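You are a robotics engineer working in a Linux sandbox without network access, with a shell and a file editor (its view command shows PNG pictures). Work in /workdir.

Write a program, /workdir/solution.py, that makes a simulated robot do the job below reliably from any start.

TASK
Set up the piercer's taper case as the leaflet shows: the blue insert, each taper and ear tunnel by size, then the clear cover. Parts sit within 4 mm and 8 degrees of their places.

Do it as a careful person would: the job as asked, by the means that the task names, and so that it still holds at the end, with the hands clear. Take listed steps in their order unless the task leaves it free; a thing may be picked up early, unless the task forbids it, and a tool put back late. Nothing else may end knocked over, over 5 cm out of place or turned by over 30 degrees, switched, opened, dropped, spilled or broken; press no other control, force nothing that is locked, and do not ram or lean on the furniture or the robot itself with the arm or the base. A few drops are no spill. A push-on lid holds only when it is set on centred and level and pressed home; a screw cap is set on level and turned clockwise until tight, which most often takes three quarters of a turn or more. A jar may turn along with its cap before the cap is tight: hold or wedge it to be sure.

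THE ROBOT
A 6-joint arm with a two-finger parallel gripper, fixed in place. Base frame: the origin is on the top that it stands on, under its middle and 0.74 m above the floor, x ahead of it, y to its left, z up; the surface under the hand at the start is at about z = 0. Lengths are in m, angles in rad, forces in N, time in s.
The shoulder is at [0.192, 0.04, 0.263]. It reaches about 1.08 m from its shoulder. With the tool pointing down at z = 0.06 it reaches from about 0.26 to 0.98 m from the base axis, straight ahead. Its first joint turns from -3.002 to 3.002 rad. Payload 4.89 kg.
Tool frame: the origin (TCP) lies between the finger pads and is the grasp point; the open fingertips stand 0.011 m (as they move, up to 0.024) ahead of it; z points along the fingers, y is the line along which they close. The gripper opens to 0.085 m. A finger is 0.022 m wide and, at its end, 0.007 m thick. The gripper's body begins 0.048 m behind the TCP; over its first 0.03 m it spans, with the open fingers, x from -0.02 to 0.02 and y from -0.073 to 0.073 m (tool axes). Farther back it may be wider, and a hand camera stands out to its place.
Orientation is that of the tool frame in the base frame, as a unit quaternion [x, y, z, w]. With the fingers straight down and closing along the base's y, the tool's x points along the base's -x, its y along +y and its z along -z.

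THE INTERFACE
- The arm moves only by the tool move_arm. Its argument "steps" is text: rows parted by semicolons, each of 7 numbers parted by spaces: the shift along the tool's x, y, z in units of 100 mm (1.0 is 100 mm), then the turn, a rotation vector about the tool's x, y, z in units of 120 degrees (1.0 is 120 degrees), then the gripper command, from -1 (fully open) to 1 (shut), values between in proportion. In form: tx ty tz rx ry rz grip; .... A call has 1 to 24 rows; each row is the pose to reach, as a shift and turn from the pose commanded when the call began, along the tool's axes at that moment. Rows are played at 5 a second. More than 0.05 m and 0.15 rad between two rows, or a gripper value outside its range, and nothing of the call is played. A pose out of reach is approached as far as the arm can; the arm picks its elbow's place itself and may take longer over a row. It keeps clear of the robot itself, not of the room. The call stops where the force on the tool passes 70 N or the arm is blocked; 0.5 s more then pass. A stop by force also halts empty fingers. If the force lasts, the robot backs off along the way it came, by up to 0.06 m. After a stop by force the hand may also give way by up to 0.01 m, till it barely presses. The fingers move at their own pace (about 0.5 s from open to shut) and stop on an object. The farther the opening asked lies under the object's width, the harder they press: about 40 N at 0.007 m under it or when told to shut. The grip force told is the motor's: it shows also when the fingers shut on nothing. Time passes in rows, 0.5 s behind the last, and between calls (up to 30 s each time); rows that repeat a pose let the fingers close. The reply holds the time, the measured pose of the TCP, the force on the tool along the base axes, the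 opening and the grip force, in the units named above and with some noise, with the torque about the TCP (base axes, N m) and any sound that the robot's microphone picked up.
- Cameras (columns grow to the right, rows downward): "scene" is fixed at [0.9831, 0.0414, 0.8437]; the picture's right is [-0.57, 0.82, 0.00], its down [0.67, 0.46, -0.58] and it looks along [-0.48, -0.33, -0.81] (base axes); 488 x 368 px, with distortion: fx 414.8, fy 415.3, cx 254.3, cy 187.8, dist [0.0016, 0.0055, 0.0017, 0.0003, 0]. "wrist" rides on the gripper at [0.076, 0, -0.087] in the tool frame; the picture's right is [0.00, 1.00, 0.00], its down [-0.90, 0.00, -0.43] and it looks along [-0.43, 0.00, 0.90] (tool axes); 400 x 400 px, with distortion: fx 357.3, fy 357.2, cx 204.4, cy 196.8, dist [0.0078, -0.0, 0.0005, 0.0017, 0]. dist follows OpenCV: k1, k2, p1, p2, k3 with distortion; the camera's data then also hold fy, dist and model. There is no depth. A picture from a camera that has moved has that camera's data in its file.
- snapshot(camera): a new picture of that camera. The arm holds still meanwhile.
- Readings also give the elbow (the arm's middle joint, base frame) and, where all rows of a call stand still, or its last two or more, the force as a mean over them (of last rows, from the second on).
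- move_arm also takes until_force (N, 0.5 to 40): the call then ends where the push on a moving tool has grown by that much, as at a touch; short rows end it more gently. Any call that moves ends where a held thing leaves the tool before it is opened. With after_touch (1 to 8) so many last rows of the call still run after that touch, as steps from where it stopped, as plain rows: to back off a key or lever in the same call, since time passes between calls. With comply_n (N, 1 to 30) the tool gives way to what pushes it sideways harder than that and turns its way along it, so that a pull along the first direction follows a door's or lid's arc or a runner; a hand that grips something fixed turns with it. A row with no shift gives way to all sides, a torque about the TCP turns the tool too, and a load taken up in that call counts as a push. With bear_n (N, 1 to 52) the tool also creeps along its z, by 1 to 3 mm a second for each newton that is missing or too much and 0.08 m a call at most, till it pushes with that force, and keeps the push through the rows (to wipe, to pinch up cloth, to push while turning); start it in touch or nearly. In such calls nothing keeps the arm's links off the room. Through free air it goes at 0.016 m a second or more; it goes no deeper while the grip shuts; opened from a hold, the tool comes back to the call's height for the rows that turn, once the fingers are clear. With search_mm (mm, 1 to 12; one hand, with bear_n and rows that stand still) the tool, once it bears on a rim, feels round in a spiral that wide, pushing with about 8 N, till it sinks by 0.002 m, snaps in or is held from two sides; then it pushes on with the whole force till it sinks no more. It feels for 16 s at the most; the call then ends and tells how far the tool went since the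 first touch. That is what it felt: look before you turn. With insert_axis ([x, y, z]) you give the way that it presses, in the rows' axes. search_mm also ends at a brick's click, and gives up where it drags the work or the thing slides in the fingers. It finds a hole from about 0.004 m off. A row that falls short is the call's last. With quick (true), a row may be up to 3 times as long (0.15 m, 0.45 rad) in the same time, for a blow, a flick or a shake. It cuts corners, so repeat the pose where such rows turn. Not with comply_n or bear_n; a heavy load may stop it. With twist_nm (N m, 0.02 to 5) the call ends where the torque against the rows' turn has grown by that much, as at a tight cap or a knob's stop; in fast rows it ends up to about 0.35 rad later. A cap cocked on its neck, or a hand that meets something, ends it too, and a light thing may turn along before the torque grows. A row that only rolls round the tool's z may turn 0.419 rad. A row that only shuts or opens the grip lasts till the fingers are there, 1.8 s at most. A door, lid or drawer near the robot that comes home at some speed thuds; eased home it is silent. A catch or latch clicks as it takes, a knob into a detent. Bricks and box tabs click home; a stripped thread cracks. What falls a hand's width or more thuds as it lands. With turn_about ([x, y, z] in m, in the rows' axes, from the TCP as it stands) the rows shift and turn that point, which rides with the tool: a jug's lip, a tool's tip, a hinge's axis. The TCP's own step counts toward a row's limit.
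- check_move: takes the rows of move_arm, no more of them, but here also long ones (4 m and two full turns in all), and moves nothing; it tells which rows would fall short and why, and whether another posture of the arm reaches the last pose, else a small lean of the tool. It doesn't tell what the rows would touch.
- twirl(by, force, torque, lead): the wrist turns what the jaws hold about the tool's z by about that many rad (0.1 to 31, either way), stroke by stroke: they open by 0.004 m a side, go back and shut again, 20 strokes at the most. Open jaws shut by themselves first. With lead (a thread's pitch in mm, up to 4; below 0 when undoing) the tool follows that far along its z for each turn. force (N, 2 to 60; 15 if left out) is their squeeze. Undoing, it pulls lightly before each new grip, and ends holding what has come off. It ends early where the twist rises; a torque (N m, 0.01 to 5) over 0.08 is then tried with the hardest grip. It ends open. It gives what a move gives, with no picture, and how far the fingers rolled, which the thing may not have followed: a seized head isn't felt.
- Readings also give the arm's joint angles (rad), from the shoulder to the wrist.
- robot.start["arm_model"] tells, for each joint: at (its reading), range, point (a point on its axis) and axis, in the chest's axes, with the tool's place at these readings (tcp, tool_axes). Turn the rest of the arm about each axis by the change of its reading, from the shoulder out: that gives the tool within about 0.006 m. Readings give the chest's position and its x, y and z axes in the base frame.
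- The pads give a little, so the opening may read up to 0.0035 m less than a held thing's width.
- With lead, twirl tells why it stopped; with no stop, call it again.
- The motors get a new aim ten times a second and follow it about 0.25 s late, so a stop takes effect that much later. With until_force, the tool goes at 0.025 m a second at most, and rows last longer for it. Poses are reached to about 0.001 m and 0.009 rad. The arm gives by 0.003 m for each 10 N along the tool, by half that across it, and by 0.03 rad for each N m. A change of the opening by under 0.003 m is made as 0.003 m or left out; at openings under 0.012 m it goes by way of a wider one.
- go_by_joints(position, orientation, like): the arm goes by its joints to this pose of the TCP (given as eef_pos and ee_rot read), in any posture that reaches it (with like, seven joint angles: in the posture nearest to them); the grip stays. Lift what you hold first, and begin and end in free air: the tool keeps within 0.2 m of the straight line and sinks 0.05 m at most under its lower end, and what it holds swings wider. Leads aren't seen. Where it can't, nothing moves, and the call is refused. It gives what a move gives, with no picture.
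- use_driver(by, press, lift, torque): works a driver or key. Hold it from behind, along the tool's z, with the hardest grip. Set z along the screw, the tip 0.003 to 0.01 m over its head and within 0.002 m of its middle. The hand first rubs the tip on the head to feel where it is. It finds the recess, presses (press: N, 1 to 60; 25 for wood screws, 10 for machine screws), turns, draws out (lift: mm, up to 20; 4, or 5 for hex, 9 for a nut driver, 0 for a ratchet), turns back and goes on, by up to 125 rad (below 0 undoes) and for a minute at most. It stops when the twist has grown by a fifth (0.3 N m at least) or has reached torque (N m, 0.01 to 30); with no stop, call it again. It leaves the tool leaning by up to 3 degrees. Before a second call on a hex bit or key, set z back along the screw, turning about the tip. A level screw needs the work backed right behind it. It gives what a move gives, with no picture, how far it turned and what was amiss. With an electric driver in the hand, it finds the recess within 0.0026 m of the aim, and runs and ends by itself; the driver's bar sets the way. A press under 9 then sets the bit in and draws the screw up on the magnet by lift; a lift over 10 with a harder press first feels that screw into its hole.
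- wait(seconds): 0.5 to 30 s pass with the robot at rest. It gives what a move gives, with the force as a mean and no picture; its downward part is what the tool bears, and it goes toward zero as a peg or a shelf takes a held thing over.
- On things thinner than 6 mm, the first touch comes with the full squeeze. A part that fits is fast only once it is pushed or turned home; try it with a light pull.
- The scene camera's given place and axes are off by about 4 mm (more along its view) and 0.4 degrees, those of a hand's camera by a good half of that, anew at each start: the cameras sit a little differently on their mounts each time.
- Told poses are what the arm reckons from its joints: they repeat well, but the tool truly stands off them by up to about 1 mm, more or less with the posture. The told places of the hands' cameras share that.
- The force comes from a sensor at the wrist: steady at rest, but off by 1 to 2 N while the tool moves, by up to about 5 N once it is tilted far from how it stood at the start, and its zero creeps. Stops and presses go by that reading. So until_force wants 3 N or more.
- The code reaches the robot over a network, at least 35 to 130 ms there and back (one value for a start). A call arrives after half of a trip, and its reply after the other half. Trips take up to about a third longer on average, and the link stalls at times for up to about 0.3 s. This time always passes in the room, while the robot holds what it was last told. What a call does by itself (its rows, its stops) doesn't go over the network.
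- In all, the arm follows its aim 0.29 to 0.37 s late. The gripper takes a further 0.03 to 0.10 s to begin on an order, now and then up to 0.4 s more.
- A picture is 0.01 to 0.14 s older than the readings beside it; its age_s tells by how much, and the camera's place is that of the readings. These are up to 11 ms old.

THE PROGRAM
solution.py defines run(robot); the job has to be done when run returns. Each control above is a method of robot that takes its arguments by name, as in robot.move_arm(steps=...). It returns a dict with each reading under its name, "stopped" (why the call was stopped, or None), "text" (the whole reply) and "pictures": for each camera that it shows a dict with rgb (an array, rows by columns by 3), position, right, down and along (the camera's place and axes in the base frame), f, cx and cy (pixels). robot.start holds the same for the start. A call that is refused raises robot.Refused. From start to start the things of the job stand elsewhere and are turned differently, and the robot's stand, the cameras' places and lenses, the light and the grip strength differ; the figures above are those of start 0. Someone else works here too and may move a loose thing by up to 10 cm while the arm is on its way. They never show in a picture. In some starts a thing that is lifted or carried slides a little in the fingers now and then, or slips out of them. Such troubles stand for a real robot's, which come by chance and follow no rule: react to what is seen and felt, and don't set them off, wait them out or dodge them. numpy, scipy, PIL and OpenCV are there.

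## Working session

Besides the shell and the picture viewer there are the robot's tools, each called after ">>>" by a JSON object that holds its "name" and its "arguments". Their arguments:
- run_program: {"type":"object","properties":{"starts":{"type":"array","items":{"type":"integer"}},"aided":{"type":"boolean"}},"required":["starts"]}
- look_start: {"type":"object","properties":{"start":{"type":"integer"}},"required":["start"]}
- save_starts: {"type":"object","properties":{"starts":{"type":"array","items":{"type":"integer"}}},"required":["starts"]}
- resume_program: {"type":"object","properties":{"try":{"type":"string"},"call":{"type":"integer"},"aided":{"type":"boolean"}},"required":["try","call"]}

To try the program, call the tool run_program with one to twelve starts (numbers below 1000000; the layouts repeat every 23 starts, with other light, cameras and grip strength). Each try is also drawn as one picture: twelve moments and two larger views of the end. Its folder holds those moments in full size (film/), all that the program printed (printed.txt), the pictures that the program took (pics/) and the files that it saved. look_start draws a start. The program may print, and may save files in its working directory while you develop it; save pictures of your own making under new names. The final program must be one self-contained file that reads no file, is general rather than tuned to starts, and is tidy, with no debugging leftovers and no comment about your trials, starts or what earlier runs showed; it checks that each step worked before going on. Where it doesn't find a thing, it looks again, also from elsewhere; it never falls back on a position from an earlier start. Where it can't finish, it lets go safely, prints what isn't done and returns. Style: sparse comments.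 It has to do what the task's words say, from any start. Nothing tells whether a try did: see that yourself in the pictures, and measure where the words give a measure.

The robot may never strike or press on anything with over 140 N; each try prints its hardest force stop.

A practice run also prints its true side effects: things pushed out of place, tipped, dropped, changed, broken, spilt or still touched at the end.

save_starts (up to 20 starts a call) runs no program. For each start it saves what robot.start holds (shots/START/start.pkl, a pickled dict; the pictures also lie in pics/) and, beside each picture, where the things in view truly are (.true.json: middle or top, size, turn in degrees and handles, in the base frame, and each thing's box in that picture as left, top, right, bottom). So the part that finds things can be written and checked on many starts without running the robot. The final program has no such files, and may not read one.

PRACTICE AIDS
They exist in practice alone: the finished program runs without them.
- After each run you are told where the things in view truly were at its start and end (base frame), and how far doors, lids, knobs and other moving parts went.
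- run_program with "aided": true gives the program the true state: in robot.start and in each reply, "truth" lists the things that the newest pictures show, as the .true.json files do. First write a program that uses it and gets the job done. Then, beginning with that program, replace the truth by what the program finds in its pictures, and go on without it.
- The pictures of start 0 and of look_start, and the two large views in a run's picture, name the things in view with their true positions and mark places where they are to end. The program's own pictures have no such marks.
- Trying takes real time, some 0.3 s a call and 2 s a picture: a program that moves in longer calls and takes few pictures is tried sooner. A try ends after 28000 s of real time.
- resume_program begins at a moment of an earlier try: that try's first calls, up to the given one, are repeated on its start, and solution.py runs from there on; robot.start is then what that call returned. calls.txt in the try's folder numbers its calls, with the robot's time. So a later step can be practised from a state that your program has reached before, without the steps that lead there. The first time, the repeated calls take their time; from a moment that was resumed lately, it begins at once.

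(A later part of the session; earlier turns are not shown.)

```bash
cd /workdir && cat build.sh && wc -l src/*.py && cat src/h_job.py
```

```text
#!/bin/sh
cd /workdir
if [ "$1" = final ]; then cat src/[a-h]_*.py > solution.py; else cat src/[a-h]_*.py src/z_dev.py > solution.py; fi
python3 -c "import ast;ast.parse(open('solution.py').read())" && wc -l solution.py
   81 src/a_head.py
  161 src/b_arm.py
  124 src/c_view.py
  277 src/d_shape.py
    6 src/dev_log.py
  112 src/e_fit.py
   85 src/f_find.py
  185 src/g_plan.py
  517 src/h_job.py
   46 src/x_collect.py
   54 src/x_phys.py
   91 src/z_dev.py
 1739 total
# ---------------------------------------------------------------- the job

ATTEMPTS = 16
NUDGES = np.array([[0, 0], [0, 0], [1.2, 0], [-1.2, 0], [0, 0.8], [0, -0.8], [2.4, 0], [-2.4, 0]]) * MM
# How far the leading corner is outward and above the rim, and how much higher the block is across and along from it.
TUCK = np.array([[-2, 5, 6.5, 12], [-2, -3.5, 6.5, 12], [1, -3.5, 6.5, 12], [1, -3.5, 0, 12], [0.5, -3.5, 0, 0]]) * MM


class Thing:
    """A part belongs at home in the frame of its guide; misses are places where the fingers did not find it."""

    def __init__(self, name, shape, guide=None, home=None):
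        self.name, self.shape, self.guide = name, shape, guide
        self.home = guide and Frame(np.array(home, float), np.eye(3))
        self.frame, self.placed, self.pressed = None, False, False
        self.attempts, self.misses = 0, []

    @property
    def goal(self):
        return self.guide.frame @ self.home

    @property
    def hull(self):
        return self.frame(self.shape.hull)

    @property
    def centre(self):
        return self.frame(self.shape.hull.mean(0))

    def covers(self, place, margin):
        return np.all(np.abs(self.frame.inv()(np.r_[place[:2], 0])[:2]) < self.shape.high[:2] + margin)

    def at_home(self, frame):
        own = self.goal.inv() @ frame
        if isinstance(self.shape, Cover) and own.R[0, 0] < 0:
            own = own @ standing([0, 0], 0, np.pi)
        if self.shape.round:
            return np.abs(own.p).max() < 3 * MM and tilt(own) < 0.13
        foot = self.shape.hull[:8:2]
        return np.abs(own(foot) - foot).max() < 3 * MM


class Job:
    def __init__(self, robot):
        self.robot, self.arm = robot, Arm(robot)
        self.optics = Optics(robot.start["pictures"]["wrist"], self.arm.tool)
        self.leaflet = Thing("leaflet", Leaflet())
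        self.board = Thing("board", Block((160, 104, 6), WARM, 1.8))
        self.rack = Thing("rack", Rack())
        self.case = Thing("case", Case())
        self.insert = Thing("insert", Insert(), self.case, [0, INSERT_ROW, FLOOR])
        self.cover = Thing("cover", Cover(), self.case, [0, 0, FLOOR])
        self.tapers = [Thing(f"{10 + 2 * i} mm taper", Taper(i), self.insert, [x, 0, 0]) for i, x in enumerate(COLUMNS)]
        self.tunnels = [Thing(f"{10 + 2 * i} mm ear tunnel", Tunnel(i), self.case, [x, PEG_ROW, FLOOR])
                        for i, x in enumerate(COLUMNS)]
        self.steps = [[self.insert], self.tapers, self.tunnels, [self.cover]]
        self.parts = sum(self.steps, [])
        self.things = [self.leaflet, self.board, self.rack, self.case, *self.parts]
        self.load = self.grip = self.held = self.spots = None
        self.chosen, self.shunned = [], []

    # ------------------------------------------------------------ getting about

    def known(self, but=None):
        return [thing for thing in self.things if thing.frame is not None and thing not in (but, self.load)]

    def room(self, opening, but=None, held=None):
        skins, ceiling = [thing.frame(thing.shape.skin) for thing in self.known(but)], 0.29
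        if self.leaflet.frame is not None:
            wall = grid(np.arange(0, 1.3, 0.03), [self.leaflet.hull[:, 1].min()], np.arange(0, 0.8, 0.03))
            skins, ceiling = [*skins, wall], 0.128
        return Room(self.arm.kinematics, skins, ceiling, opening, held and self.load.shape, held)

    def choose(self, room, options, least, ample):
        """Poses like those of failed attempts cost more, so that the next attempt differs."""
        def penalty(pose):
            return sum(np.linalg.norm(pose.p - bad.p) < 0.01 and abs(wrap(pose.yaw - bad.yaw)) < 0.4
                       for bad in self.shunned)

        pose = room.choose(((cost + penalty(pose), pose) for cost, pose in options), least, ample)
        self.chosen += [pose] if pose else []
        return pose

    def lift(self):
        top = self.room(self.arm.width, held=self.held).lifted(self.arm.pose)
        if top.p[2] > self.arm.tool.p[2] + 5 * MM:
            self.arm.move(top)

    def way_to(self, goal, opening=FULL_OPENING):
        """A way to above a pose, or None. An empty hand is lifted and takes the opening as it goes."""
        widest = self.arm.width if self.load else max(opening, self.arm.width)
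        if not self.load and opening != self.arm.opening:
            self.lift()
            self.arm.opening = opening
        return self.room(widest, held=self.held).route(self.arm.pose, goal)

    def travel(self, goal, opening=FULL_OPENING):
        way = self.way_to(goal, opening)
        if way is None:
            raise Trouble("there is no free way")
        self.arm.move(*way)

    # ------------------------------------------------------------ looking

    def look(self):
        return View(self.robot.snapshot(camera="wrist")["pictures"]["wrist"], self.arm.tool, self.arm.width, self.optics)

    def look_from(self, options):
        """A view from the best of the poses, as a list that is empty where none can be reached."""
        room = self.room(self.arm.width if self.load else FULL_OPENING, held=self.held)
        options = [(cost, pose) for cost, pose in options if pose.p[2] > room.lifted(pose).p[2] - 0.02]
        pose = self.choose(room, options, 0.015, 0.03)
        way = pose and self.way_to(pose)
        if not way:
            return []
        self.arm.move(*way, pose)
        view = self.look()
        return [view.without([self.arm.tool(self.held(self.load.shape.hull))]) if self.load else view]

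    def survey(self, yaw=-np.pi / 2):
        xs = np.linspace(0.2, 0.95, 6)
        places = [(x, -0.36, 0) for x in xs] + [(x, -0.12, 0) for x in xs[:0:-1]]
        return [view for place in places for view in self.look_from(viewpoints(place, 0.41, 0.3, yaw))]

    def inspect(self, thing, frame):
        """Close views of a place from two opposite sides and from above."""
        target, yaw = frame(thing.shape.hull.mean(0)), self.arm.pose.yaw
        if not thing.shape.round or self.case.covers(target, 0):
            axis = self.case.frame.R[:, 1] if thing.shape.round else frame.R[:, int(thing is not self.cover)]
            yaw += wrap(2 * (heading(axis) - yaw)) / 2
        turn = -np.pi / 2 * np.sign(wrap(yaw - slack_yaw(target)))
        return [view for k, slant in enumerate((0.55, 0.16, 0.55))
                for view in self.look_from(viewpoints(target, thing.shape.viewing_height, slant, yaw + k * turn))]

    def bare(self, views, thing, more=()):
        """The views without the things that would hide or mimic this one."""
        others = [other for other in self.known(thing) if other.shape.round or other in more
                  or (other, thing, other.placed) == (self.insert, self.case, False)]
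        hulls = [other.hull for other in others]
        if thing.shape.round and thing.shape.tint == self.insert.shape.tint and self.insert in self.known():
            hulls.append(self.insert.hull)
        if thing is self.tunnels[-1] and self.rack.frame is not None:
            hulls += [self.rack.frame(cup + thing.shape.hull + 4 * MM * UP) for cup in Rack.cups]
        return [view.without(hulls) for view in views]

    # ------------------------------------------------------------ finding

    def floors(self, thing, place):
        """The heights on which a thing may rest at a place."""
        if thing.shape.round:
            under = [self.board, self.rack, self.case, self.insert, self.cover]
        else:
            under = [self.case] if thing.guide else []
        under = [other for other in under if other.frame is not None and other.covers(place, 0.012)]
        floors = [FLOOR if other is self.case else other.frame(other.shape.high)[2] for other in under]
        return floors if any(other.covers(place, -0.015) for other in under) else [0.0, *floors]

    def settle(self, thing, frame, views, reach):
        """The best fit near a frame."""
        shape, place = thing.shape, frame(thing.shape.hull.mean(0))
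        floors = self.floors(thing, place)
        if shape.round:
            return settle_round(shape, frame(shape.middle * UP), views, floors, reach, tilt(frame) > 1)
        flips = (0, np.pi) if thing is self.insert and not thing.placed else (0,)
        seeds = [standing(place, floor, heading(frame.R[:, 0]) + flip) for floor in floors for flip in flips]
        fit = best_of(settle_block(shape, seed, views, reach, (-1.5, 0, 1.5)) for seed in seeds)
        if thing.guide and not thing.placed and len(views) > 1:
            free = refine(shape, fit.frame, facing(views, shape, fit.frame), [3] * 6, reaches=(4, 4, 3, 2, 1.5, 1.5))
            rise = (free.frame(shape.hull) - fit.frame(shape.hull))[:, 2].max()
            return free if rise > 3 * MM and free.quality > fit.quality else fit
        return fit

    def search(self, thing, views, wary=True):
        """Fits of a thing anywhere in the views, the likeliest first."""
        shape = thing.shape
        plain = not shape.tint.pure and thing is not self.case
        mimics = [self.leaflet] + [self.insert, self.case] * (wary and plain)
        mimics += [self.board] * (thing is self.rack) + [self.rack] * (wary and thing is self.tunnels[-1])
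        views = [view.without([corners(*STAND)]) for view in self.bare(views, thing, mimics)]
        if not shape.round:
            fits = [self.settle(thing, seed, views, 6 * MM) for seed in block_seeds(shape, views, 3)]
            yield from sorted(fits, key=lambda fit: -fit.quality)
            return
        before_wall = (CHART_PLACES - self.leaflet.frame.p[:2]) @ self.leaflet.frame.R[:2, 1] < 0
        area = before_wall & (np.linalg.norm(CHART_PLACES, axis=2) < 1.12) & (CHART_PLACES[..., 0] > 0.05)
        fits = []
        for lying in (False, True):
            reach = (20 if lying and isinstance(shape, Taper) else 6) * MM
            fits += [settle_round(shape, place, views, self.floors(thing, place), reach, lying)
                     for place in round_seeds(shape, views, lying, area)]
            fits.sort(key=lambda fit: -fit.quality)
            while fits and fits[0].quality > shape.plain * (0.5 if lying else 1):
                best = fits[0]
                yield best
                fits = [fit for fit in fits if fit.frame and np.linalg.norm(fit.frame.p - best.frame.p) > 0.015]

    def guesses(self, thing, seen):
        """Where a thing may be: where it was, then close by, then anywhere."""
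        if thing.frame is not None:
            centre = thing.centre * [1, 1, 0]
            yield thing.frame
            seen = seen + [view for yaw in (0, 2.1, 4.2) for view in
                           self.look_from(viewpoints(centre, 0.36, 0.35, slack_yaw(centre) - 2.1 + yaw))]
        for wary, yaw in ((True, None), (True, -np.pi / 2), (False, 0.0)):
            seen = seen if yaw is None else self.survey(yaw)
            for fit in islice(self.search(thing, seen, wary), 4):
                if fit.quality > 0.5 * thing.shape.plain:
                    yield fit.frame

    def locate(self, thing, seen=()):
        def trust(fit):
            return fit.quality - 0.1 * sum(np.linalg.norm(fit.frame.p - miss) < 0.015 for miss in thing.misses)

        fits = []
        for guess in self.guesses(thing, list(seen)):
            fit = self.settle(thing, guess, self.bare(self.inspect(thing, guess), thing), 9 * MM)
            if fit.quality > 0.65 * thing.shape.plain:
                fits.append(fit)
                if trust(fit) > thing.shape.plain:
                    break
        if not fits:
            raise Lost(f"the {thing.name} was not found")
        self.update(thing, max(fits, key=trust).frame)

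    def update(self, thing, frame):
        """Notes a thing's frame; the case and what is in it go together."""
        group = [other for other in self.known() if other.placed or other is self.case]
        if thing in (self.case, self.insert) and thing in group:
            change = frame @ thing.frame.inv()
            for other in group:
                other.frame = change @ other.frame
        thing.frame = frame

    def take_stock(self):
        for yaw in (-np.pi / 2, 0.0, -np.pi / 4):
            views = self.survey(yaw)
            for thing in (self.leaflet, self.case):
                thing.frame = next(self.search(thing, views)).frame
            if self.calibrate():
                break
        else:
            raise Trouble("the case was not found")
        rounds = sorted(self.tapers + self.tunnels, key=lambda thing: (thing.shape.steel, thing in self.tapers))
        for thing in (self.leaflet, self.insert, self.board, self.rack, self.cover, *rounds):
            fit = next(self.search(thing, views), best_of([]))
            thing.frame = fit.frame if fit.quality > 0.5 * thing.shape.plain else None
        for thing in self.parts:
            if thing.frame is None or thing is self.tapers[-1]:
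                self.locate(thing, views)
        if self.rack.frame is not None:
            self.rack.shape.add_cups(self.rack.frame.inv()([taper.frame.p for taper in self.tapers]))
        outline = cv2.convexHull(np.float32([thing.centre[:2] for thing in self.parts]))
        self.spots = np.array([spot for spot in grid(np.arange(0.3, 0.9, 0.02), np.arange(-0.4, 0.2, 0.02))
                               if cv2.pointPolygonTest(outline, spot, True) > -0.03])

    def calibrate(self):
        place, views = self.case.frame.p, []
        for turn, z in ((-2.4, 0.15), (-0.8, 0.15), (0.8, 0.15), (2.4, 0.15), (2.4, 0.125)):
            views += self.look_from((abs(off), Pose(place + z * UP, slack_yaw(place) + turn + off, 0))
                                    for off in (0, -0.3, 0.3))
        mount = self.optics.mount
        fit = calibrate(self.case.shape, self.case.frame, views) if len(views) > 2 else best_of([])
        if fit.quality > 0.45:
            self.case.frame = fit.frame
            return True
        self.optics.mount, self.case.frame = mount, None
        return False

    # ------------------------------------------------------------ handling

    def track(self, thing, views, reach, spread):
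        """Corrects a thing's frame; tells whether it is still about there."""
        views = self.bare(views, thing)
        turns = np.radians([0, -1.5, 1.5] if reach > 5 * MM else [0])
        rough = best_of(slide(thing.shape, thing.frame.moved(0, turn * UP), views, reach, MM) for turn in turns)
        fit = refine(thing.shape, rough.frame, views, spread, reaches=(3, 2, 1.5, 1.5))
        if fit.quality > max(thing.shape.faint, 0.3):
            self.update(thing, fit.frame)
        return fit.quality > thing.shape.faint

    def verify(self, thing):
        views = self.look_from(viewpoints(thing.centre, thing.shape.viewing_height, 0.4, self.arm.pose.yaw))
        if not self.track(thing, views, 3 * MM, LEVEL):
            self.locate(thing)

    def plan_grasp(self, part):
        """The thing's width between the jaws, their opening, and the pose."""
        shape = part.shape

        def wrist_cost(pose):
            if shape.round:
                return 0.05 * abs(unwound(pose).yaw - self.arm.pose.yaw)
            return 0.3 * abs(winding(setting(shape, pose.frame.inv() @ part.frame, part.goal, pose.yaw)))

        ways = [(width, [(cost + wrist_cost(pose), pose) for cost, pose in options])
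                for width, options in grips(shape, part.frame)]
        for margin, least in np.array([[11, 0], [5, -0.5], [5, -3]]) * MM:
            for width, options in ways[part.attempts % len(ways) if self.shunned else 0:] + ways:
                grasp = self.choose(self.room(width + margin, but=part), options, least, 0.008)
                if grasp:
                    return width, width + margin, grasp
        raise Trouble(f"there is no room for the fingers at the {part.name}")

    def pick(self, part):
        shape, before = part.shape, part.frame
        width, opening, grasp = self.plan_grasp(part)
        above = grasp.shifted((part.hull[:, 2].max() - grasp.p[2] + 0.045) * UP)
        self.travel(grasp, opening)
        self.arm.approach(above)
        if not self.track(part, [self.look()], 3 * MM, LEVEL * (1.5, 1.5, 0, 0, 0, 0 if shape.round else 0.5)):
            raise Trouble(f"the {part.name} is no longer where it was")
        grasp = grasp.shifted(part.frame(shape.middle * UP) - before(shape.middle * UP))
        grasp = grasp._replace(yaw=grasp.yaw + (0 if shape.round else rotvec(part.frame.R @ before.R.T)[2]))
        self.arm.approach(grasp._replace(p=np.r_[grasp.p[:2], above.p[2] - 0.015]))
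        self.arm.approach(grasp)
        self.arm.grip()
        self.load, part.pressed = part, False
        self.held = self.grip = gripped(shape, self.arm.tool.inv() @ part.frame)
        if not (0.4 * width if isinstance(shape, Taper) else width - 4.5 * MM) < self.arm.width < width + 2.5 * MM:
            part.misses.append(part.frame.p)
            self.release()
            raise Trouble(f"the {part.name} was not gripped")

    @property
    def gripping(self):
        return self.load is not None and self.arm.width > 4 * MM

    def release(self):
        """Opens the fingers and rises; a load that has slipped out is taken to be under them."""
        part, frame = self.load, self.arm.tool @ self.held
        part.frame = frame if self.gripping else standing(frame.p, 0, heading(frame.R[:, 0]))
        self.load = self.held = None
        self.arm.set_opening(max(self.arm.width, 0.008) + 0.006)
        self.lift()

    def check_hold(self, view):
        """Corrects how the load sits in the fingers, in which it may have slid."""
        frame = self.arm.tool @ self.grip
        same, *others = (slide(self.load.shape, frame.moved(dz * MM * UP), [view]) for dz in np.r_[0, -10:6:0.5])
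        slid = best_of(others)
        self.held = self.arm.tool.inv() @ (slid if slid.quality > max(same.quality + 0.1, 0.2) else same).frame

    def sight(self, part, reach, spread):
        """Looks at the load and its seat together; tells whether the seat is still about there."""
        view = self.look()
        self.check_hold(view)
        if part is not self.cover:
            view = view.without([self.arm.tool(self.held(part.shape.hull))])
        return self.track(part.guide, [view], reach, spread)

    def seat(self, yaw, height=0.0):
        return setting(self.load.shape, self.held, self.load.goal, yaw).shifted(height * UP)

    def bring(self, part):
        """Carries a part to above its seat, and gives the yaw to set it in with."""
        shape = part.shape
        for _ in range(3):
            liked = heading(part.goal.R[:, 0]) + (np.pi / 2 if isinstance(shape, Tunnel) else np.pi)
            poses = [self.seat(liked + turn) for turn in np.arange(0, 2 * np.pi, np.pi / 36 if shape.round else np.pi)]
            options = [(abs(wrap(pose.yaw - liked) if shape.round else winding(pose)), pose) for pose in poses]
            pose = self.choose(self.room(shape.width + 0.006), options, -2 * MM, 0.008)
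            if pose is None:
                raise Trouble(f"there is no room for the fingers at the place of the {part.name}")
            self.travel(pose)
            if self.sight(part, 8 * MM, 2 * LEVEL):
                return pose.yaw
            self.locate(self.case)
        raise Trouble("the case keeps moving")

    def tuck(self, seat):
        """Dips a block in by one corner, slides that corner home and levels the block. One with play is slid
        so much farther, which may take the case along; gives the seat that it is then over."""
        shape, block = self.load.shape, seat.frame @ self.held
        corner = block(shape.high * [1, 1, 0])
        for outward, height, across, along in TUCK:
            turn = rot(block.R @ [-across / shape.size[1], along / shape.size[0], 0])
            shift = block.R @ [outward + np.sign(outward) * shape.play, outward, shape.depth + height]
            self.arm.glide(Frame(corner + shift + turn @ (seat.p - corner), turn @ seat.frame.R), until_force=10)
        return seat.shifted(shape.play * block.R[:, 0])

    def lower(self, seat):
        """Sets the load in; tells whether it went home."""
        shape = self.load.shape
        self.arm.feel(seat.shifted((shape.depth + 0.005) * UP), 6, 0.004)
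        if not shape.round:
            seat = self.tuck(seat)
        if self.arm.feel(seat, 4) > 0.6 * shape.depth + 0.5 * MM:
            return False
        return shape.round or self.press_home(seat)

    def press_home(self, seat):
        part = self.load
        part.pressed = self.arm.press(seat, part.shape.push) < 0.25 * part.shape.depth
        return part.pressed

    def place(self, part):
        yaw = self.bring(part)
        for nudge in NUDGES:
            self.arm.approach(self.seat(yaw, part.shape.depth + 0.035))
            if not self.sight(part, 2 * MM, LEVEL * (1, 1, 0, 0, 0, 0.3)):
                raise Trouble("the case is no longer where it was")
            if self.lower(self.seat(yaw).shifted(spin(yaw)[:, :2] @ nudge)):
                self.release()
                return
        raise Trouble(f"the {part.name} does not go in")

    def set_down(self):
        """Empties the hand; a load is put on a free spot."""
        if self.gripping:
            shape = self.load.shape
            if self.arm.slipped:
                self.held = self.grip.moved(-0.05 * self.arm.tool.R[2])
            room = self.room(shape.width + 0.012, held=self.grip)
            gaps = room.tree.query(np.c_[self.spots, np.zeros(len(self.spots))])[0]
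            costs = 20 * np.maximum(0, shape.hull[:, 0].max() + 0.07 - gaps)
            costs += np.linalg.norm(self.spots - self.arm.tool.p[:2], axis=1) + 3 * np.abs(np.hypot(*self.spots.T) - 0.6)
            spots = [(costs[i], self.spots[i]) for i in np.argsort(costs)[:40:3]]
            pose = self.choose(room, set_downs(shape, self.grip, spots), 0.0, 0.02)
            if pose is None:
                raise Trouble(f"there is no room to put the {self.load.name} down")
            self.travel(pose)
            self.arm.feel(pose.shifted(-2 * MM * UP), 4)
        if self.load:
            self.release()

    def seated(self, part, views):
        """Tells whether the views show a part in its place."""
        self.track(part.guide, views, 3 * MM, 2 * LEVEL)
        views = facing(self.bare(views, part), part.shape, part.goal)
        if part.shape.round:
            fit = refine(part.shape, part.goal, views, (1, 1, 0.5, 3, 3, 3), reaches=(3, 2, 1.5))
        else:
            fit = self.settle(part, part.goal, views, 3 * MM)
        part.placed = fit.quality > part.shape.dim and part.at_home(fit.frame)
        if part.placed:
            part.frame = fit.frame
        if part.placed and part is self.insert:
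            self.case.shape = LinedCase()
        return part.placed

    def confirm(self, part):
        return self.seated(part, self.inspect(part, part.goal))

    def already_in(self, part):
        return part.at_home(part.frame) and (part.shape.round or part.pressed) and self.confirm(part)

    def install(self, part):
        """One attempt; a part that does not stand upright is only stood up by it."""
        if self.already_in(part):
            return
        self.locate(part)
        if self.already_in(part):
            return
        if part is not self.cover:
            self.verify(self.cover)
        self.pick(part)
        if tilt(part.frame) > 0.2:
            self.set_down()
            return
        if part.shape.round or not part.at_home(part.frame):
            self.place(part)
        else:
            self.press_home(self.arm.pose)
            self.release()
        if not self.confirm(part):
            raise Trouble(f"the {part.name} does not stay in its place")

    def review(self):
        """Looks the filled case over; tells whether all parts are in their places."""
        self.locate(self.case)
        yaw = heading(self.case.frame.R[:, 1])
        views = [view for x in (-0.07, 0, 0.07)
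                 for view in self.look_from(viewpoints(self.case.frame([x, 0, 0]), 0.24, 0.4, yaw))]
        return all([self.seated(part, views) or self.confirm(part) for part in self.parts[1:-1]])

    def work(self):
        self.take_stock()
        while not self.cover.placed:
            wanting = next(step for step in self.steps if not all(part.placed for part in step))
            part = min(wanting, key=lambda part: (part.placed, part.attempts // 4))
            if part.attempts >= ATTEMPTS:
                raise Trouble(f"the {part.name} could not be put in")
            part.attempts += 1
            self.chosen = []
            try:
                self.set_down()
                if part is not self.cover or self.review():
                    self.install(part)
                self.shunned = []
            except Trouble as trouble:
                print(f"Trying again, as {trouble}.")
                part.attempts += 4 * isinstance(trouble, Lost)
                self.shunned += self.chosen

    def withdraw(self):
        """Leaves the hand empty and clear of everything."""
        try:
            self.set_down()
        except Trouble:
            if self.gripping:
                self.arm.feel(self.arm.pose.shifted(-self.arm.tool.p[2] * UP), 4)
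            if self.load:
                self.release()
        self.arm.move(self.arm.pose.raised(0.2))


def run(robot):
    job = Job(robot)
    try:
        try:
            job.work()
        finally:
            job.withdraw()
    except Trouble as trouble:
        print(f"Stopped, as {trouble}.")
    wanting = [part.name for part in job.parts if not part.placed]
    print("Not in place: " + ", ".join(wanting) if wanting else "The case is set up.")
```

```bash
cd /workdir && cat src/g_plan.py
```

```text
# ---------------------------------------------------------------- planning

COMPASS = np.arange(24) * np.pi / 12
BOTH_WAYS = np.array([0, np.pi])
STAND = np.array([[-0.1, -0.22, 0], [0.137, 0.22, 0.05]])
TRUNK = np.array([[-0.03, -0.09, 0], [0.15, 0.09, 0.35]])
ROBOT_SKIN = np.r_[box_skin(*STAND, 0.01), box_skin(*TRUNK, 0.02)]
HAND_CAMERA = np.array([0.076, 0, -0.087])
PAD = 11 * MM
PADS = np.concatenate([corners(*box) for box in hand_boxes(0.02)[:2]])


def slack_yaw(p):
    """The yaw at which the wrist is not wound."""
    return heading(p) - np.arcsin(0.13 / max(np.hypot(*p[:2]), 0.15))


def winding(pose):
    return wrap(pose.yaw - slack_yaw(pose.p))


def unwound(pose):
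    return pose._replace(yaw=slack_yaw(pose.p) + winding(pose))


def putting(point, place, yaw, lean):
    """The pose that puts a point of the tool frame at a place."""
    return Pose(place - Pose(np.zeros(3), yaw, lean).frame(point), yaw, lean)


class Room:
    """What the arm has to keep clear of, with the hand opened so far and perhaps a load in it."""

    def __init__(self, kinematics, skins, ceiling, opening, load=None, held=None):
        self.kinematics, self.ceiling = kinematics, ceiling
        self.low_levels = [load.carry, 0.105] if load else []
        self.tree = KDTree(np.concatenate([ROBOT_SKIN, *skins]))
        boxes = hand_boxes(opening)
        self.solids = [(Frame(np.zeros(3), np.eye(3)), boxes)]
        self.corners = np.concatenate([corners(*box) for box in boxes])
        self.behind_pads = self.corners[16:]
        if load:
            self.solids.append((held, np.array([[load.hull.min(0), load.hull.max(0)]])))
            self.corners = np.r_[self.corners, held(load.hull)]

    def height(self, pose):
        return pose.frame(self.corners)[:, 2].min()

    def lifted(self, pose, level=None):
        return pose.raised(pose.p[2] - self.height(pose) + (level or self.ceiling))

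    def hand_gap(self, pose):
        frame = pose.frame
        near = self.tree.data[self.tree.query_ball_point(frame([0, 0, -0.03]), 0.21)]
        near = near[near[:, 2] > self.height(pose) - MM]
        gap = frame(self.behind_pads)[:, 2].min()
        for place, boxes in self.solids:
            local = (frame @ place).inv()(near)
            outside = np.maximum(boxes[:, :1] - local, local - boxes[:, 1:])
            gap = (np.linalg.norm(outside.clip(0), axis=2) + outside.max(2).clip(None, 0)).min(initial=gap)
        return gap

    def arm_gaps(self, poses):
        """For each pose the room left round the forearm and wrist, or -1 where it is out of reach."""
        ok, joints = self.kinematics.solve(poses)
        links = [joints[:, i] + share * (joints[:, i + 1] - joints[:, i])
                 for i, share in ((2, 0.5), (2, 0.75), (2, 1), (3, 1), (4, 0.5))]
        return np.where(ok, np.minimum(self.tree.query(links)[0], np.array(links)[..., 2]).min(0) - 0.06, -1)

    def choose(self, options, least, ample):
        """The best of (cost, pose) that can be come down to from above, or None; a gap under ample costs more."""
        options = sorted(((cost, unwound(pose)) for cost, pose in options), key=lambda option: option[0])
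        best, lowest = None, np.inf
        for i in range(0, len(options), 100):
            costs, poses = zip(*options[i:i + 100])
            if costs[0] >= lowest:
                break
            tops = [self.lifted(pose) for pose in poses]
            gaps = self.arm_gaps([*poses, *tops]).reshape(2, -1).min(0)
            for cost, pose, top, gap in zip(costs, poses, tops, gaps):
                for step in [pose, *between([pose, top], 0.012, 1)]:
                    gap = min(gap, self.hand_gap(step)) if gap >= least and cost < lowest else -1
                    total = cost + 3 * max(0, 1 - gap / ample)
                    if gap < least or total >= lowest:
                        break
                else:
                    best, lowest = pose, total
        return best

    def route(self, start, goal):
        """A free way from above one pose to above another, or None. A load is kept low where there is room."""
        low = [(0.015, level) for level in self.low_levels]
        for least, level in [*low, *grid([0.015, 0.003], self.ceiling + np.array([0, 0.06, 0.18]))]:
            a, b = self.lifted(start, level), self.lifted(goal, level)
            middle = (a.p + b.p) / 2
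            hub = np.r_[0.62 * unit(middle[:2] + [0.05, 0.1]), middle[2]]
            vias = [[], [b._replace(p=a.p)], [a._replace(p=b.p)], [a._replace(p=hub), b._replace(p=hub)]]
            for via in vias[:3 if level < self.ceiling else 4]:
                poses = between([a, *via, b], 0.012, 0.15)
                if all(self.height(pose) > 0.025 and self.hand_gap(pose) > least for pose in poses):
                    if self.arm_gaps(poses).min() > least:
                        return [a, *via, b]
        return None


def viewpoints(target, height, slant, yaw):
    """Poses from which the hand camera sees a target at that height, slant and yaw, or nearly so."""
    for turn, lean, higher in grid(wrap(COMPASS), [0, -0.17, 0.17, 0.35], [0, 0.05, 0.1]):
        eye = target + (height + higher) * (UP - np.tan(slant + lean) * spin(yaw + turn)[:, 0])
        yield abs(turn) + 4 * abs(lean) + 15 * higher, putting(HAND_CAMERA, eye, yaw + turn, lean)


def upright_lean(shape, held):
    """The tool's lean at which what it holds stands upright."""
    lean = np.arctan2(-held.R[0, 2], -held.R[2, 2])
    return (lean + 2.1) % np.pi - 2.1 if isinstance(shape, Tunnel) else lean


def grips(shape, frame):
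    """The ways to take a thing, the better first: the width between the jaws, and poses with their costs."""
    if not shape.round:
        yield shape.width, grasps(shape, frame, heading(frame.R[:, 0]) + BOTH_WAYS, [shape.middle], -2 * MM)
    elif tilt(frame) < 0.15:
        yield shape.width, grasps(shape, frame, COMPASS, [shape.middle], -4 * MM)
    else:
        yaws = heading(frame.R[:, 2]) + BOTH_WAYS
        stations = np.arange(8 * MM, shape.length - 0.015, 4 * MM) if isinstance(shape, Taper) else [shape.middle]
        yield shape.width, grasps(shape, frame, yaws, stations, 2 * MM if tilt(frame) > 1 else -2 * MM)
        if isinstance(shape, Tunnel):
            width = shape.length if tilt(frame) > 1 else shape.width
            yield width, grasps(shape, frame, yaws + np.pi / 2, stations, -2 * MM)


def grasps(shape, frame, yaws, stations, overlap):
    """Poses that grip a thing at stations along its axis, with the pads reaching past the axis by overlap."""
    floor = frame(shape.hull)[:, 2].min()
    below = shape.middle - shape.tips + (0.01 if tilt(frame) > 1 else 0)
    for station, yaw, lean, higher in grid(stations, yaws, np.radians(np.r_[-35:36:5]), np.r_[0:11:2] * MM):
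        point = frame(station * UP)
        height = max(floor + 1.5 * MM, point[2] - below) + higher + PAD * (abs(np.sin(lean)) + np.cos(lean))
        if (height - point[2]) * np.cos(lean) < PAD - overlap:
            pose = putting([0, 0, fingertip(shape.width) - PAD], np.r_[point[:2], height], yaw, lean)
            upright = upright_lean(shape, pose.frame.inv() @ frame)
            awkward = 2 * abs(lean) + abs(upright) + 6 * max(0, -1.05 - upright, upright - 0.6)
            yield awkward + 400 * higher + 100 * abs(station - shape.middle), pose


def gripped(shape, held):
    """A thing's frame in the tool frame once the jaws have centred and squared it."""
    middle = held(shape.middle * UP) * [1, 0, 1]
    if abs(held.R[1, 2]) > 0.7:
        return Frame(middle - shape.middle * held.R[:, 2], held.R)
    z = unit(held.R[:, 2] * [1, 0, 1])
    y = np.array([0, 1.0 if shape.round else np.sign(held.R[1, 1]), 0])
    held = Frame(middle - shape.middle * z, np.c_[np.cross(y, z), y, z])
    if abs(np.arctan2(-z[0], -z[2]) - upright_lean(shape, held)) > 1:
        return held @ Frame(shape.length * UP, rot([0, np.pi, 0]))
    return held


def setting(shape, held, goal, yaw):
    """The pose near a yaw that brings a held thing to its goal."""
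    lean = upright_lean(shape, held)
    if not shape.round:
        turn = heading(goal.R[:, 0]) - heading((Pose(0, yaw, lean).frame.R @ held.R)[:, 0])
        yaw += wrap(2 * turn) / 2 if isinstance(shape, Cover) else wrap(turn)
    return putting(held.p, goal.p, yaw, lean)


def set_downs(shape, held, spots):
    """Poses that put a held thing on the bare top: upright if that can be done, else lying."""
    middle = held(shape.middle * UP)
    load = np.r_[held(shape.hull), PADS] - middle
    leans = upright_lean(shape, held) + np.pi / 24 * np.r_[-24:25]
    for lean in leans[(leans > -1.4) & (leans < 0.8)]:
        hand = Pose(np.zeros(3), 0, lean).frame
        slant = tilt(hand @ held)
        cost = 6 * slant if slant < shape.steady else 8 + 6 * abs(slant - np.pi / 2) + abs(lean)
        height = -hand(load)[:, 2].min()
        for far, spot in spots:
            for yaw in COMPASS[::2]:
                pose = putting(middle, np.r_[spot, height], yaw, lean)
                yield cost + far + 0.1 * abs(winding(pose)), pose
```

```bash
cd /workdir && cat src/a_head.py src/b_arm.py src/c_view.py
```

```text
"""Sets up the taper case: the insert, six tapers, six ear tunnels, then the cover."""
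import copy
from collections import namedtuple
from itertools import islice

import cv2
import numpy as np
from scipy.spatial import KDTree
from scipy.spatial.transform import Rotation

MM = 1e-3
UP = np.array([0.0, 0.0, 1.0])


class Trouble(Exception):
    """A step did not work."""


class Lost(Trouble):
    """A thing is nowhere to be seen."""


def rot(vector):
    return cv2.Rodrigues(np.asarray(vector, float))[0]


def rotvec(matrix):
    return Rotation.from_matrix(matrix).as_rotvec()


def spin(yaw):
    return rot([0.0, 0.0, yaw])


def unit(v):
    return v / (np.linalg.norm(v, axis=-1, keepdims=True) + 1e-12)


def wrap(angle):
    return (angle + np.pi) % (2 * np.pi) - np.pi


def heading(v):
    return np.arctan2(v[1], v[0])


def grid(*axes):
    return np.stack(np.meshgrid(*axes, indexing="ij"), -1).reshape(-1, len(axes))


class Frame(namedtuple("Frame", "p R")):
    def __call__(self, points):
        return np.asarray(points) @ self.R.T + self.p

    def __matmul__(self, other):
        return Frame(self(other.p), self.R @ other.R)

    def inv(self):
        return Frame(-self.R.T @ self.p, self.R.T)

    def moved(self, shift, turn=(0.0, 0.0, 0.0)):
        return Frame(self.p + shift, rot(turn) @ self.R)


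class Pose(namedtuple("Pose", "p yaw lean")):
    """A tool pose with level jaws. The fingers point away from the camera's side along yaw,
    lean tips them that way, and yaw is not wrapped: it tells how far the wrist is wound."""

    @property
    def frame(self):
        return Frame(self.p, spin(self.yaw) @ rot([0.0, np.pi - self.lean, 0.0]))

    def shifted(self, shift):
        return self._replace(p=self.p + shift)

    def raised(self, z):
        return self._replace(p=np.r_[self.p[:2], max(z, self.p[2])])

    def toward(self, other, share):
        return Pose(*(a + share * (b - a) for a, b in zip(self, other)))


# ---------------------------------------------------------------- the arm

FULL_OPENING = 0.085
GIVE = 0.37 * MM  # how far the tool falls short of its aim for each newton


def fingertip(opening):
    """How far the fingertips stand ahead of the TCP."""
    return np.sqrt(0.0572 ** 2 - (opening / 2 - 0.0058) ** 2) - 0.0332


def hand_boxes(opening):
    """The hand as boxes (low corner, high corner) in the tool frame; the pads come first."""
    y, tip = opening / 2 / MM, fingertip(opening) / MM
    knuckle = 59 + 14 * opening / FULL_OPENING
    finger = [(11, y, y + 7.5, tip - 38, tip), (8, y + 7, y + 15, tip - 38, tip - 13),
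              (13, y + 3, y + 22, tip - 46, tip - 36), (20, y + 1, y + 31, tip - 60, tip - 44),
              (20, min(y, 12), (y + 31 + knuckle) / 2, -52, tip - 56), (20, 0, knuckle, -95, -48)]
    boxes = [((-x, min(s * a, s * b), top), (x, max(s * a, s * b), end))
             for x, a, b, top, end in finger for s in (1, -1)]
    boxes += [((-40, -42, -190), (40, 42, -78)), ((40, -24, -135), (105, 24, -76))]
    return np.array(boxes) * MM


def between(path, stride, turn):
    poses = []
    for a, b in zip(path, path[1:]):
        n = max(np.linalg.norm(b.p - a.p) / stride, np.hypot(b.yaw - a.yaw, b.lean - a.lean) / turn)
        n = max(1, int(np.ceil(n)))
        poses += [a.toward(b, k / n) for k in range(1, n + 1)]
    return poses


class Kinematics:
    # The first three joints keep the arm off the robot's body within these ranges.
    CLEAR_RANGES = ((-1.8, 1.8), (-0.55, 1.9), (0.3, 2.73))

    def __init__(self, start):
        model = start["arm_model"]
        self.joints = [i for i, axis in enumerate(model["axis"]) if np.any(axis)]
        chest = Frame(np.array(start["chest position"]), np.array(start["chest axes"]).T)
        self.at = np.array(model["at"])[self.joints]
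        self.axes = unit(np.array(model["axis"])[self.joints] @ chest.R.T)
        self.points = chest(np.array(model["point"])[self.joints])
        self.tool = chest @ Frame(np.array(model["tcp"]), np.array(model["tool_axes"]).T)
        self.limits = np.array(model["range"])[self.joints] + [0.04, -0.04]
        self.limits[:3] = self.CLEAR_RANGES
        self.seed = self.at + 0.0
        self.seed[1:5] = [0.5, 1.9, 2.4, np.pi / 2]

    def forward(self, q):
        R, t = np.tile(np.eye(3), (len(q), 1, 1)), np.zeros((len(q), 3))
        points, axes = [], []
        for axis, point, angle in zip(self.axes, self.points, (q - self.at).T):
            points.append(R @ point + t)
            axes.append(R @ axis)
            R = R @ Rotation.from_rotvec(np.outer(angle, axis)).as_matrix()
            t = points[-1] - R @ point
        return R @ self.tool.p + t, R @ self.tool.R, np.stack(points, 1), np.stack(axes, 1)

    def solve(self, poses):
        """For each pose: whether it is in reach, and where the joints are there."""
        p = np.array([pose.p for pose in poses])
        R = np.array([pose.frame.R for pose in poses])
        wrist = p - 0.24 * R[:, :, 2]
        q = np.tile(self.seed, (len(p), 1))
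        q[:, 0] = heading(wrist.T) - np.arcsin(0.13 / np.maximum(np.hypot(*wrist.T[:2]), 0.15))
        q[:, 5] = q[:, 0] - [pose.yaw for pose in poses]
        for _ in range(14):
            tcp, axes_now, points, axes = self.forward(q)
            error = np.c_[p - tcp, 0.3 * rotvec(R @ axes_now.transpose(0, 2, 1))]
            J = np.concatenate([np.cross(axes, tcp[:, None] - points), 0.3 * axes], 2)
            step = np.linalg.solve(J @ J.transpose(0, 2, 1) + 1e-4 * np.eye(6), J @ error[..., None])[..., 0]
            q += step / np.maximum(1.0, np.abs(step).max(1, keepdims=True) / 0.5)
        ok = (np.linalg.norm(error, axis=1) < MM) & (np.abs(np.sin(q[:, 4])) > 0.3)
        return ok & np.all((q > self.limits[:, 0]) & (q < self.limits[:, 1]), 1), points


class Arm:
    def __init__(self, robot):
        self.robot = robot
        self.kinematics = Kinematics(robot.start)
        self.opening, self.hold, self.slipped = robot.start["width"], 0.0, False
        self.read(robot.start)

    def read(self, reading):
        self.reading, self.width = reading, reading["width"]
        self.tool = Frame(np.array(reading["eef_pos"]), Rotation.from_quat(reading["ee_rot"]).as_matrix())

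    @property
    def pose(self):
        p, R = self.tool
        joints = self.reading["joint angles"]
        wound = joints[0] - joints[-1]
        yaw = wound + wrap(heading(R[:, 1]) - np.pi / 2 - wound)
        return Pose(p, yaw, np.arctan2(R[:, 2] @ spin(yaw)[:, 0], -R[2, 2]))

    def play(self, frames, **options):
        """Plays up to 24 rows; gives why they were not all reached, or None."""
        grip = np.clip(1 - 2 * self.opening / FULL_OPENING, -1, 1)
        rows = [self.tool.inv() @ frame for frame in frames]
        rows = [np.r_[row.p * 10, rotvec(row.R) / np.radians(120), grip] for row in rows]
        try:
            self.read(self.robot.move_arm(steps=";".join(" ".join(f"{v:.6f}" for v in row) for row in rows), **options))
        except self.robot.Refused as refusal:
            raise Trouble(f"a move was refused ({refusal})") from refusal
        if self.width < self.hold - 1.2 * MM or "left the tool" in (self.reading["stopped"] or ""):
            self.hold, self.slipped = self.width, True
            raise Trouble("the load slipped")
        return self.reading["stopped"] or ("out of reach" if "out of reach" in self.reading["text"] else None)

    def glide(self, frame, **options):
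        """A short move to any frame."""
        shift, turn = frame.p - self.tool.p, rotvec(frame.R @ self.tool.R.T)
        return self.play([self.tool.moved(share * shift, share * turn) for share in (0.25, 0.5, 0.75, 1, 1)], **options)

    def level_jaws(self):
        if abs(self.tool.R[2, 1]) > 0.04:
            self.glide(self.pose.frame.moved(3 * MM * UP))

    def move(self, *path):
        """Follows a path; with a load at half the pace and in short calls, each of which checks the hold."""
        self.level_jaws()
        stride, count = (0.022, 6) if self.hold else (0.044, 23)
        rows = [pose.frame for pose in between([self.pose, *path], stride, 0.135)]
        for i in range(0, len(rows), count):
            batch = rows[i:i + count]
            why = self.play(batch + batch[-1:])
            if why:
                raise Trouble(f"the move ended early ({why.split(';')[0]})")

    def feel(self, pose, force, stride=0.002):
        """Goes toward a pose till it touches something; gives how far short of it that was."""
        self.level_jaws()
        stride = max(stride, np.linalg.norm(pose.p - self.tool.p) / 22)
        rows = [row.frame for row in between([self.pose, pose], stride, 0.135)]
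        self.play(rows + rows[-1:], until_force=force)
        return np.linalg.norm(pose.p - self.tool.p)

    def approach(self, pose):
        if self.feel(pose, 6, 0.004) > 2.5 * MM:
            raise Trouble("something is in the way")

    def press(self, pose, force):
        """Pushes down toward a pose and eases off again; gives how far above it the push ended."""
        aim = pose.p[2] - force * GIVE
        push = [self.tool.moved(z * UP) for z in np.linspace(0, aim - self.tool.p[2], 20)]
        stopped = self.play(push + 3 * push[-1:])
        height = self.tool.p[2]
        if not stopped:
            self.glide(self.tool.moved((height - aim) * UP))
        return height - pose.p[2]

    def set_opening(self, opening):
        self.opening, self.hold, self.slipped = opening, 0.0, False
        self.play([self.tool] * 3)

    def grip(self):
        self.set_opening(0.0)
        self.hold = self.width
# ---------------------------------------------------------------- pictures

Tint = namedtuple("Tint", "hue strength pure")
CELL = 0.002
CHART_CORNER, CHART_SIZE = np.array([-0.1, -0.7]), (650, 520)
CHART_PLACES = CHART_CORNER + CELL * np.dstack(np.meshgrid(*map(np.arange, CHART_SIZE)))


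def blur(image, sigma):
    return cv2.GaussianBlur(image, (0, 0), sigma)


def corners(low, high):
    return grid(*zip(low, high))


class Optics:
    """The hand camera's true seat and its colour cast."""

    def __init__(self, picture, tool):
        self.mount = Frame(camera_axes(picture).T @ (picture["position"] - tool.p), np.eye(3))
        self.casts = []

    @property
    def cast(self):
        return np.median(self.casts[:12], 0)


def camera_axes(picture):
    return Rotation.from_matrix(np.stack([picture[k] for k in ("right", "down", "along")], 1)).as_matrix()


class View:
    def __init__(self, picture, tool, width, optics):
        self.rgb, self.tool, self.optics = picture["rgb"], tool, optics
        self.seat = Frame(tool.p, camera_axes(picture))
        self.f = picture["f"]
        self.scale = np.array([self.f, picture.get("fy", self.f)])
        self.centre = np.array([picture["cx"], picture["cy"]])
        self.dist = picture.get("dist", np.zeros(5))
        self.clear = np.pad(np.ones(np.subtract(self.rgb.shape[:2], 6), np.uint8), 3)
        self.hide([tool(corners(*box)) for box in hand_boxes(width)[:-2]], 22 if width > 0.08 else 1)
        colours = self.rgb[self.clear > 0][::7] + np.float32(1)
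        self.level = np.median(colours)
        optics.casts.append(np.median(colours / colours.mean(1, keepdims=True), 0))
        self.layers = {}

    @property
    def camera(self):
        return self.seat @ self.optics.mount

    def project(self, points):
        local = self.camera.inv()(points)
        x, y = np.moveaxis(local[..., :2] / np.maximum(local[..., 2:], 0.01), -1, 0).clip(-2, 2)
        k1, k2, p1, p2, _ = self.dist
        r2 = x * x + y * y
        k = 1 + k1 * r2 + k2 * r2 * r2 + 2 * (p1 * y + p2 * x)
        return np.stack([x * k + p2 * r2, y * k + p1 * r2], -1) * self.scale + self.centre

    def hide(self, hulls, margin):
        for hull in hulls:
            outline = cv2.convexHull(np.round(self.project(hull)).astype(np.int32))
            cv2.fillConvexPoly(self.clear, outline, 0)
            cv2.polylines(self.clear, [outline], True, 0, 2 * margin)

    def without(self, hulls):
        view = copy.copy(self)
        view.clear = self.clear.copy()
        view.hide(hulls, 3)
        return view

    def shows(self, pixels):
        u, v = np.moveaxis(np.round(pixels).astype(int), -1, 0)
        return self.clear[v.clip(0, len(self.clear) - 1), u.clip(0, self.clear.shape[1] - 1)] > 0

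    def layer(self, tint):
        """Per pixel: how much of the tint it has, then the logarithms of red, green and blue."""
        if tint not in self.layers:
            image = blur(self.rgb / (self.optics.cast * self.level).astype(np.float32), 0.6)
            r, g, b = cv2.split(image)
            chroma = (r - (g + b) / 2 + 0.866j * (g - b)) * np.exp(-1j * np.radians(tint.hue))
            if tint.pure:
                amount = np.maximum(chroma.real - 1.5 * np.abs(chroma.imag), 0)
            else:
                amount = blur(chroma.real * g / (g * g + 0.2), 0.7)
            self.layers = {tint: np.dstack([amount / tint.strength, np.log(image + 0.08)]).astype(np.float32)}
        return self.layers[tint]

    def darkness(self, size):
        """How much darker each pixel is than the ground round it."""
        brightness = self.layer(WARM)[..., 1:].max(2)
        return cv2.morphologyEx(brightness, cv2.MORPH_BLACKHAT, np.ones((size, size), np.uint8))


def chart(views, paint, heights):
    """Lays paint(view) on level planes; gives the mean over the views, at the height where it is least."""
    images = [np.dstack([paint(view) * view.clear, view.clear]).astype(np.float32) for view in views]
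    means = []
    for z in heights:
        total = 0
        for view, image in zip(views, images):
            world = view.camera.inv()
            lens = np.r_[np.c_[np.diag(view.scale), view.centre], [[0, 0, 1]]]
            plane = np.c_[world.R[:, :2] * CELL, world(np.r_[CHART_CORNER, z])]
            total = total + cv2.warpPerspective(image, lens @ plane, CHART_SIZE,
                                                flags=cv2.INTER_LINEAR | cv2.WARP_INVERSE_MAP)
        means.append(total[..., 0] / (total[..., 1] + 0.05))
    return np.min(means, 0)


def peaks(score, count, apart):
    """The best cells of a chart."""
    score = score.copy()
    for _ in range(count):
        cell = cv2.minMaxLoc(score)[3]
        yield cell[::-1]
        cv2.circle(score, cell, int(apart / CELL), -1e3, -1)


WARM = Tint(45, 0.05, False)
TEAL = Tint(165, 0.03, False)
COLOURS = [Tint(hue, 0.4, True) for hue in (274, 213, 144, 43, 337)] + [WARM]
```

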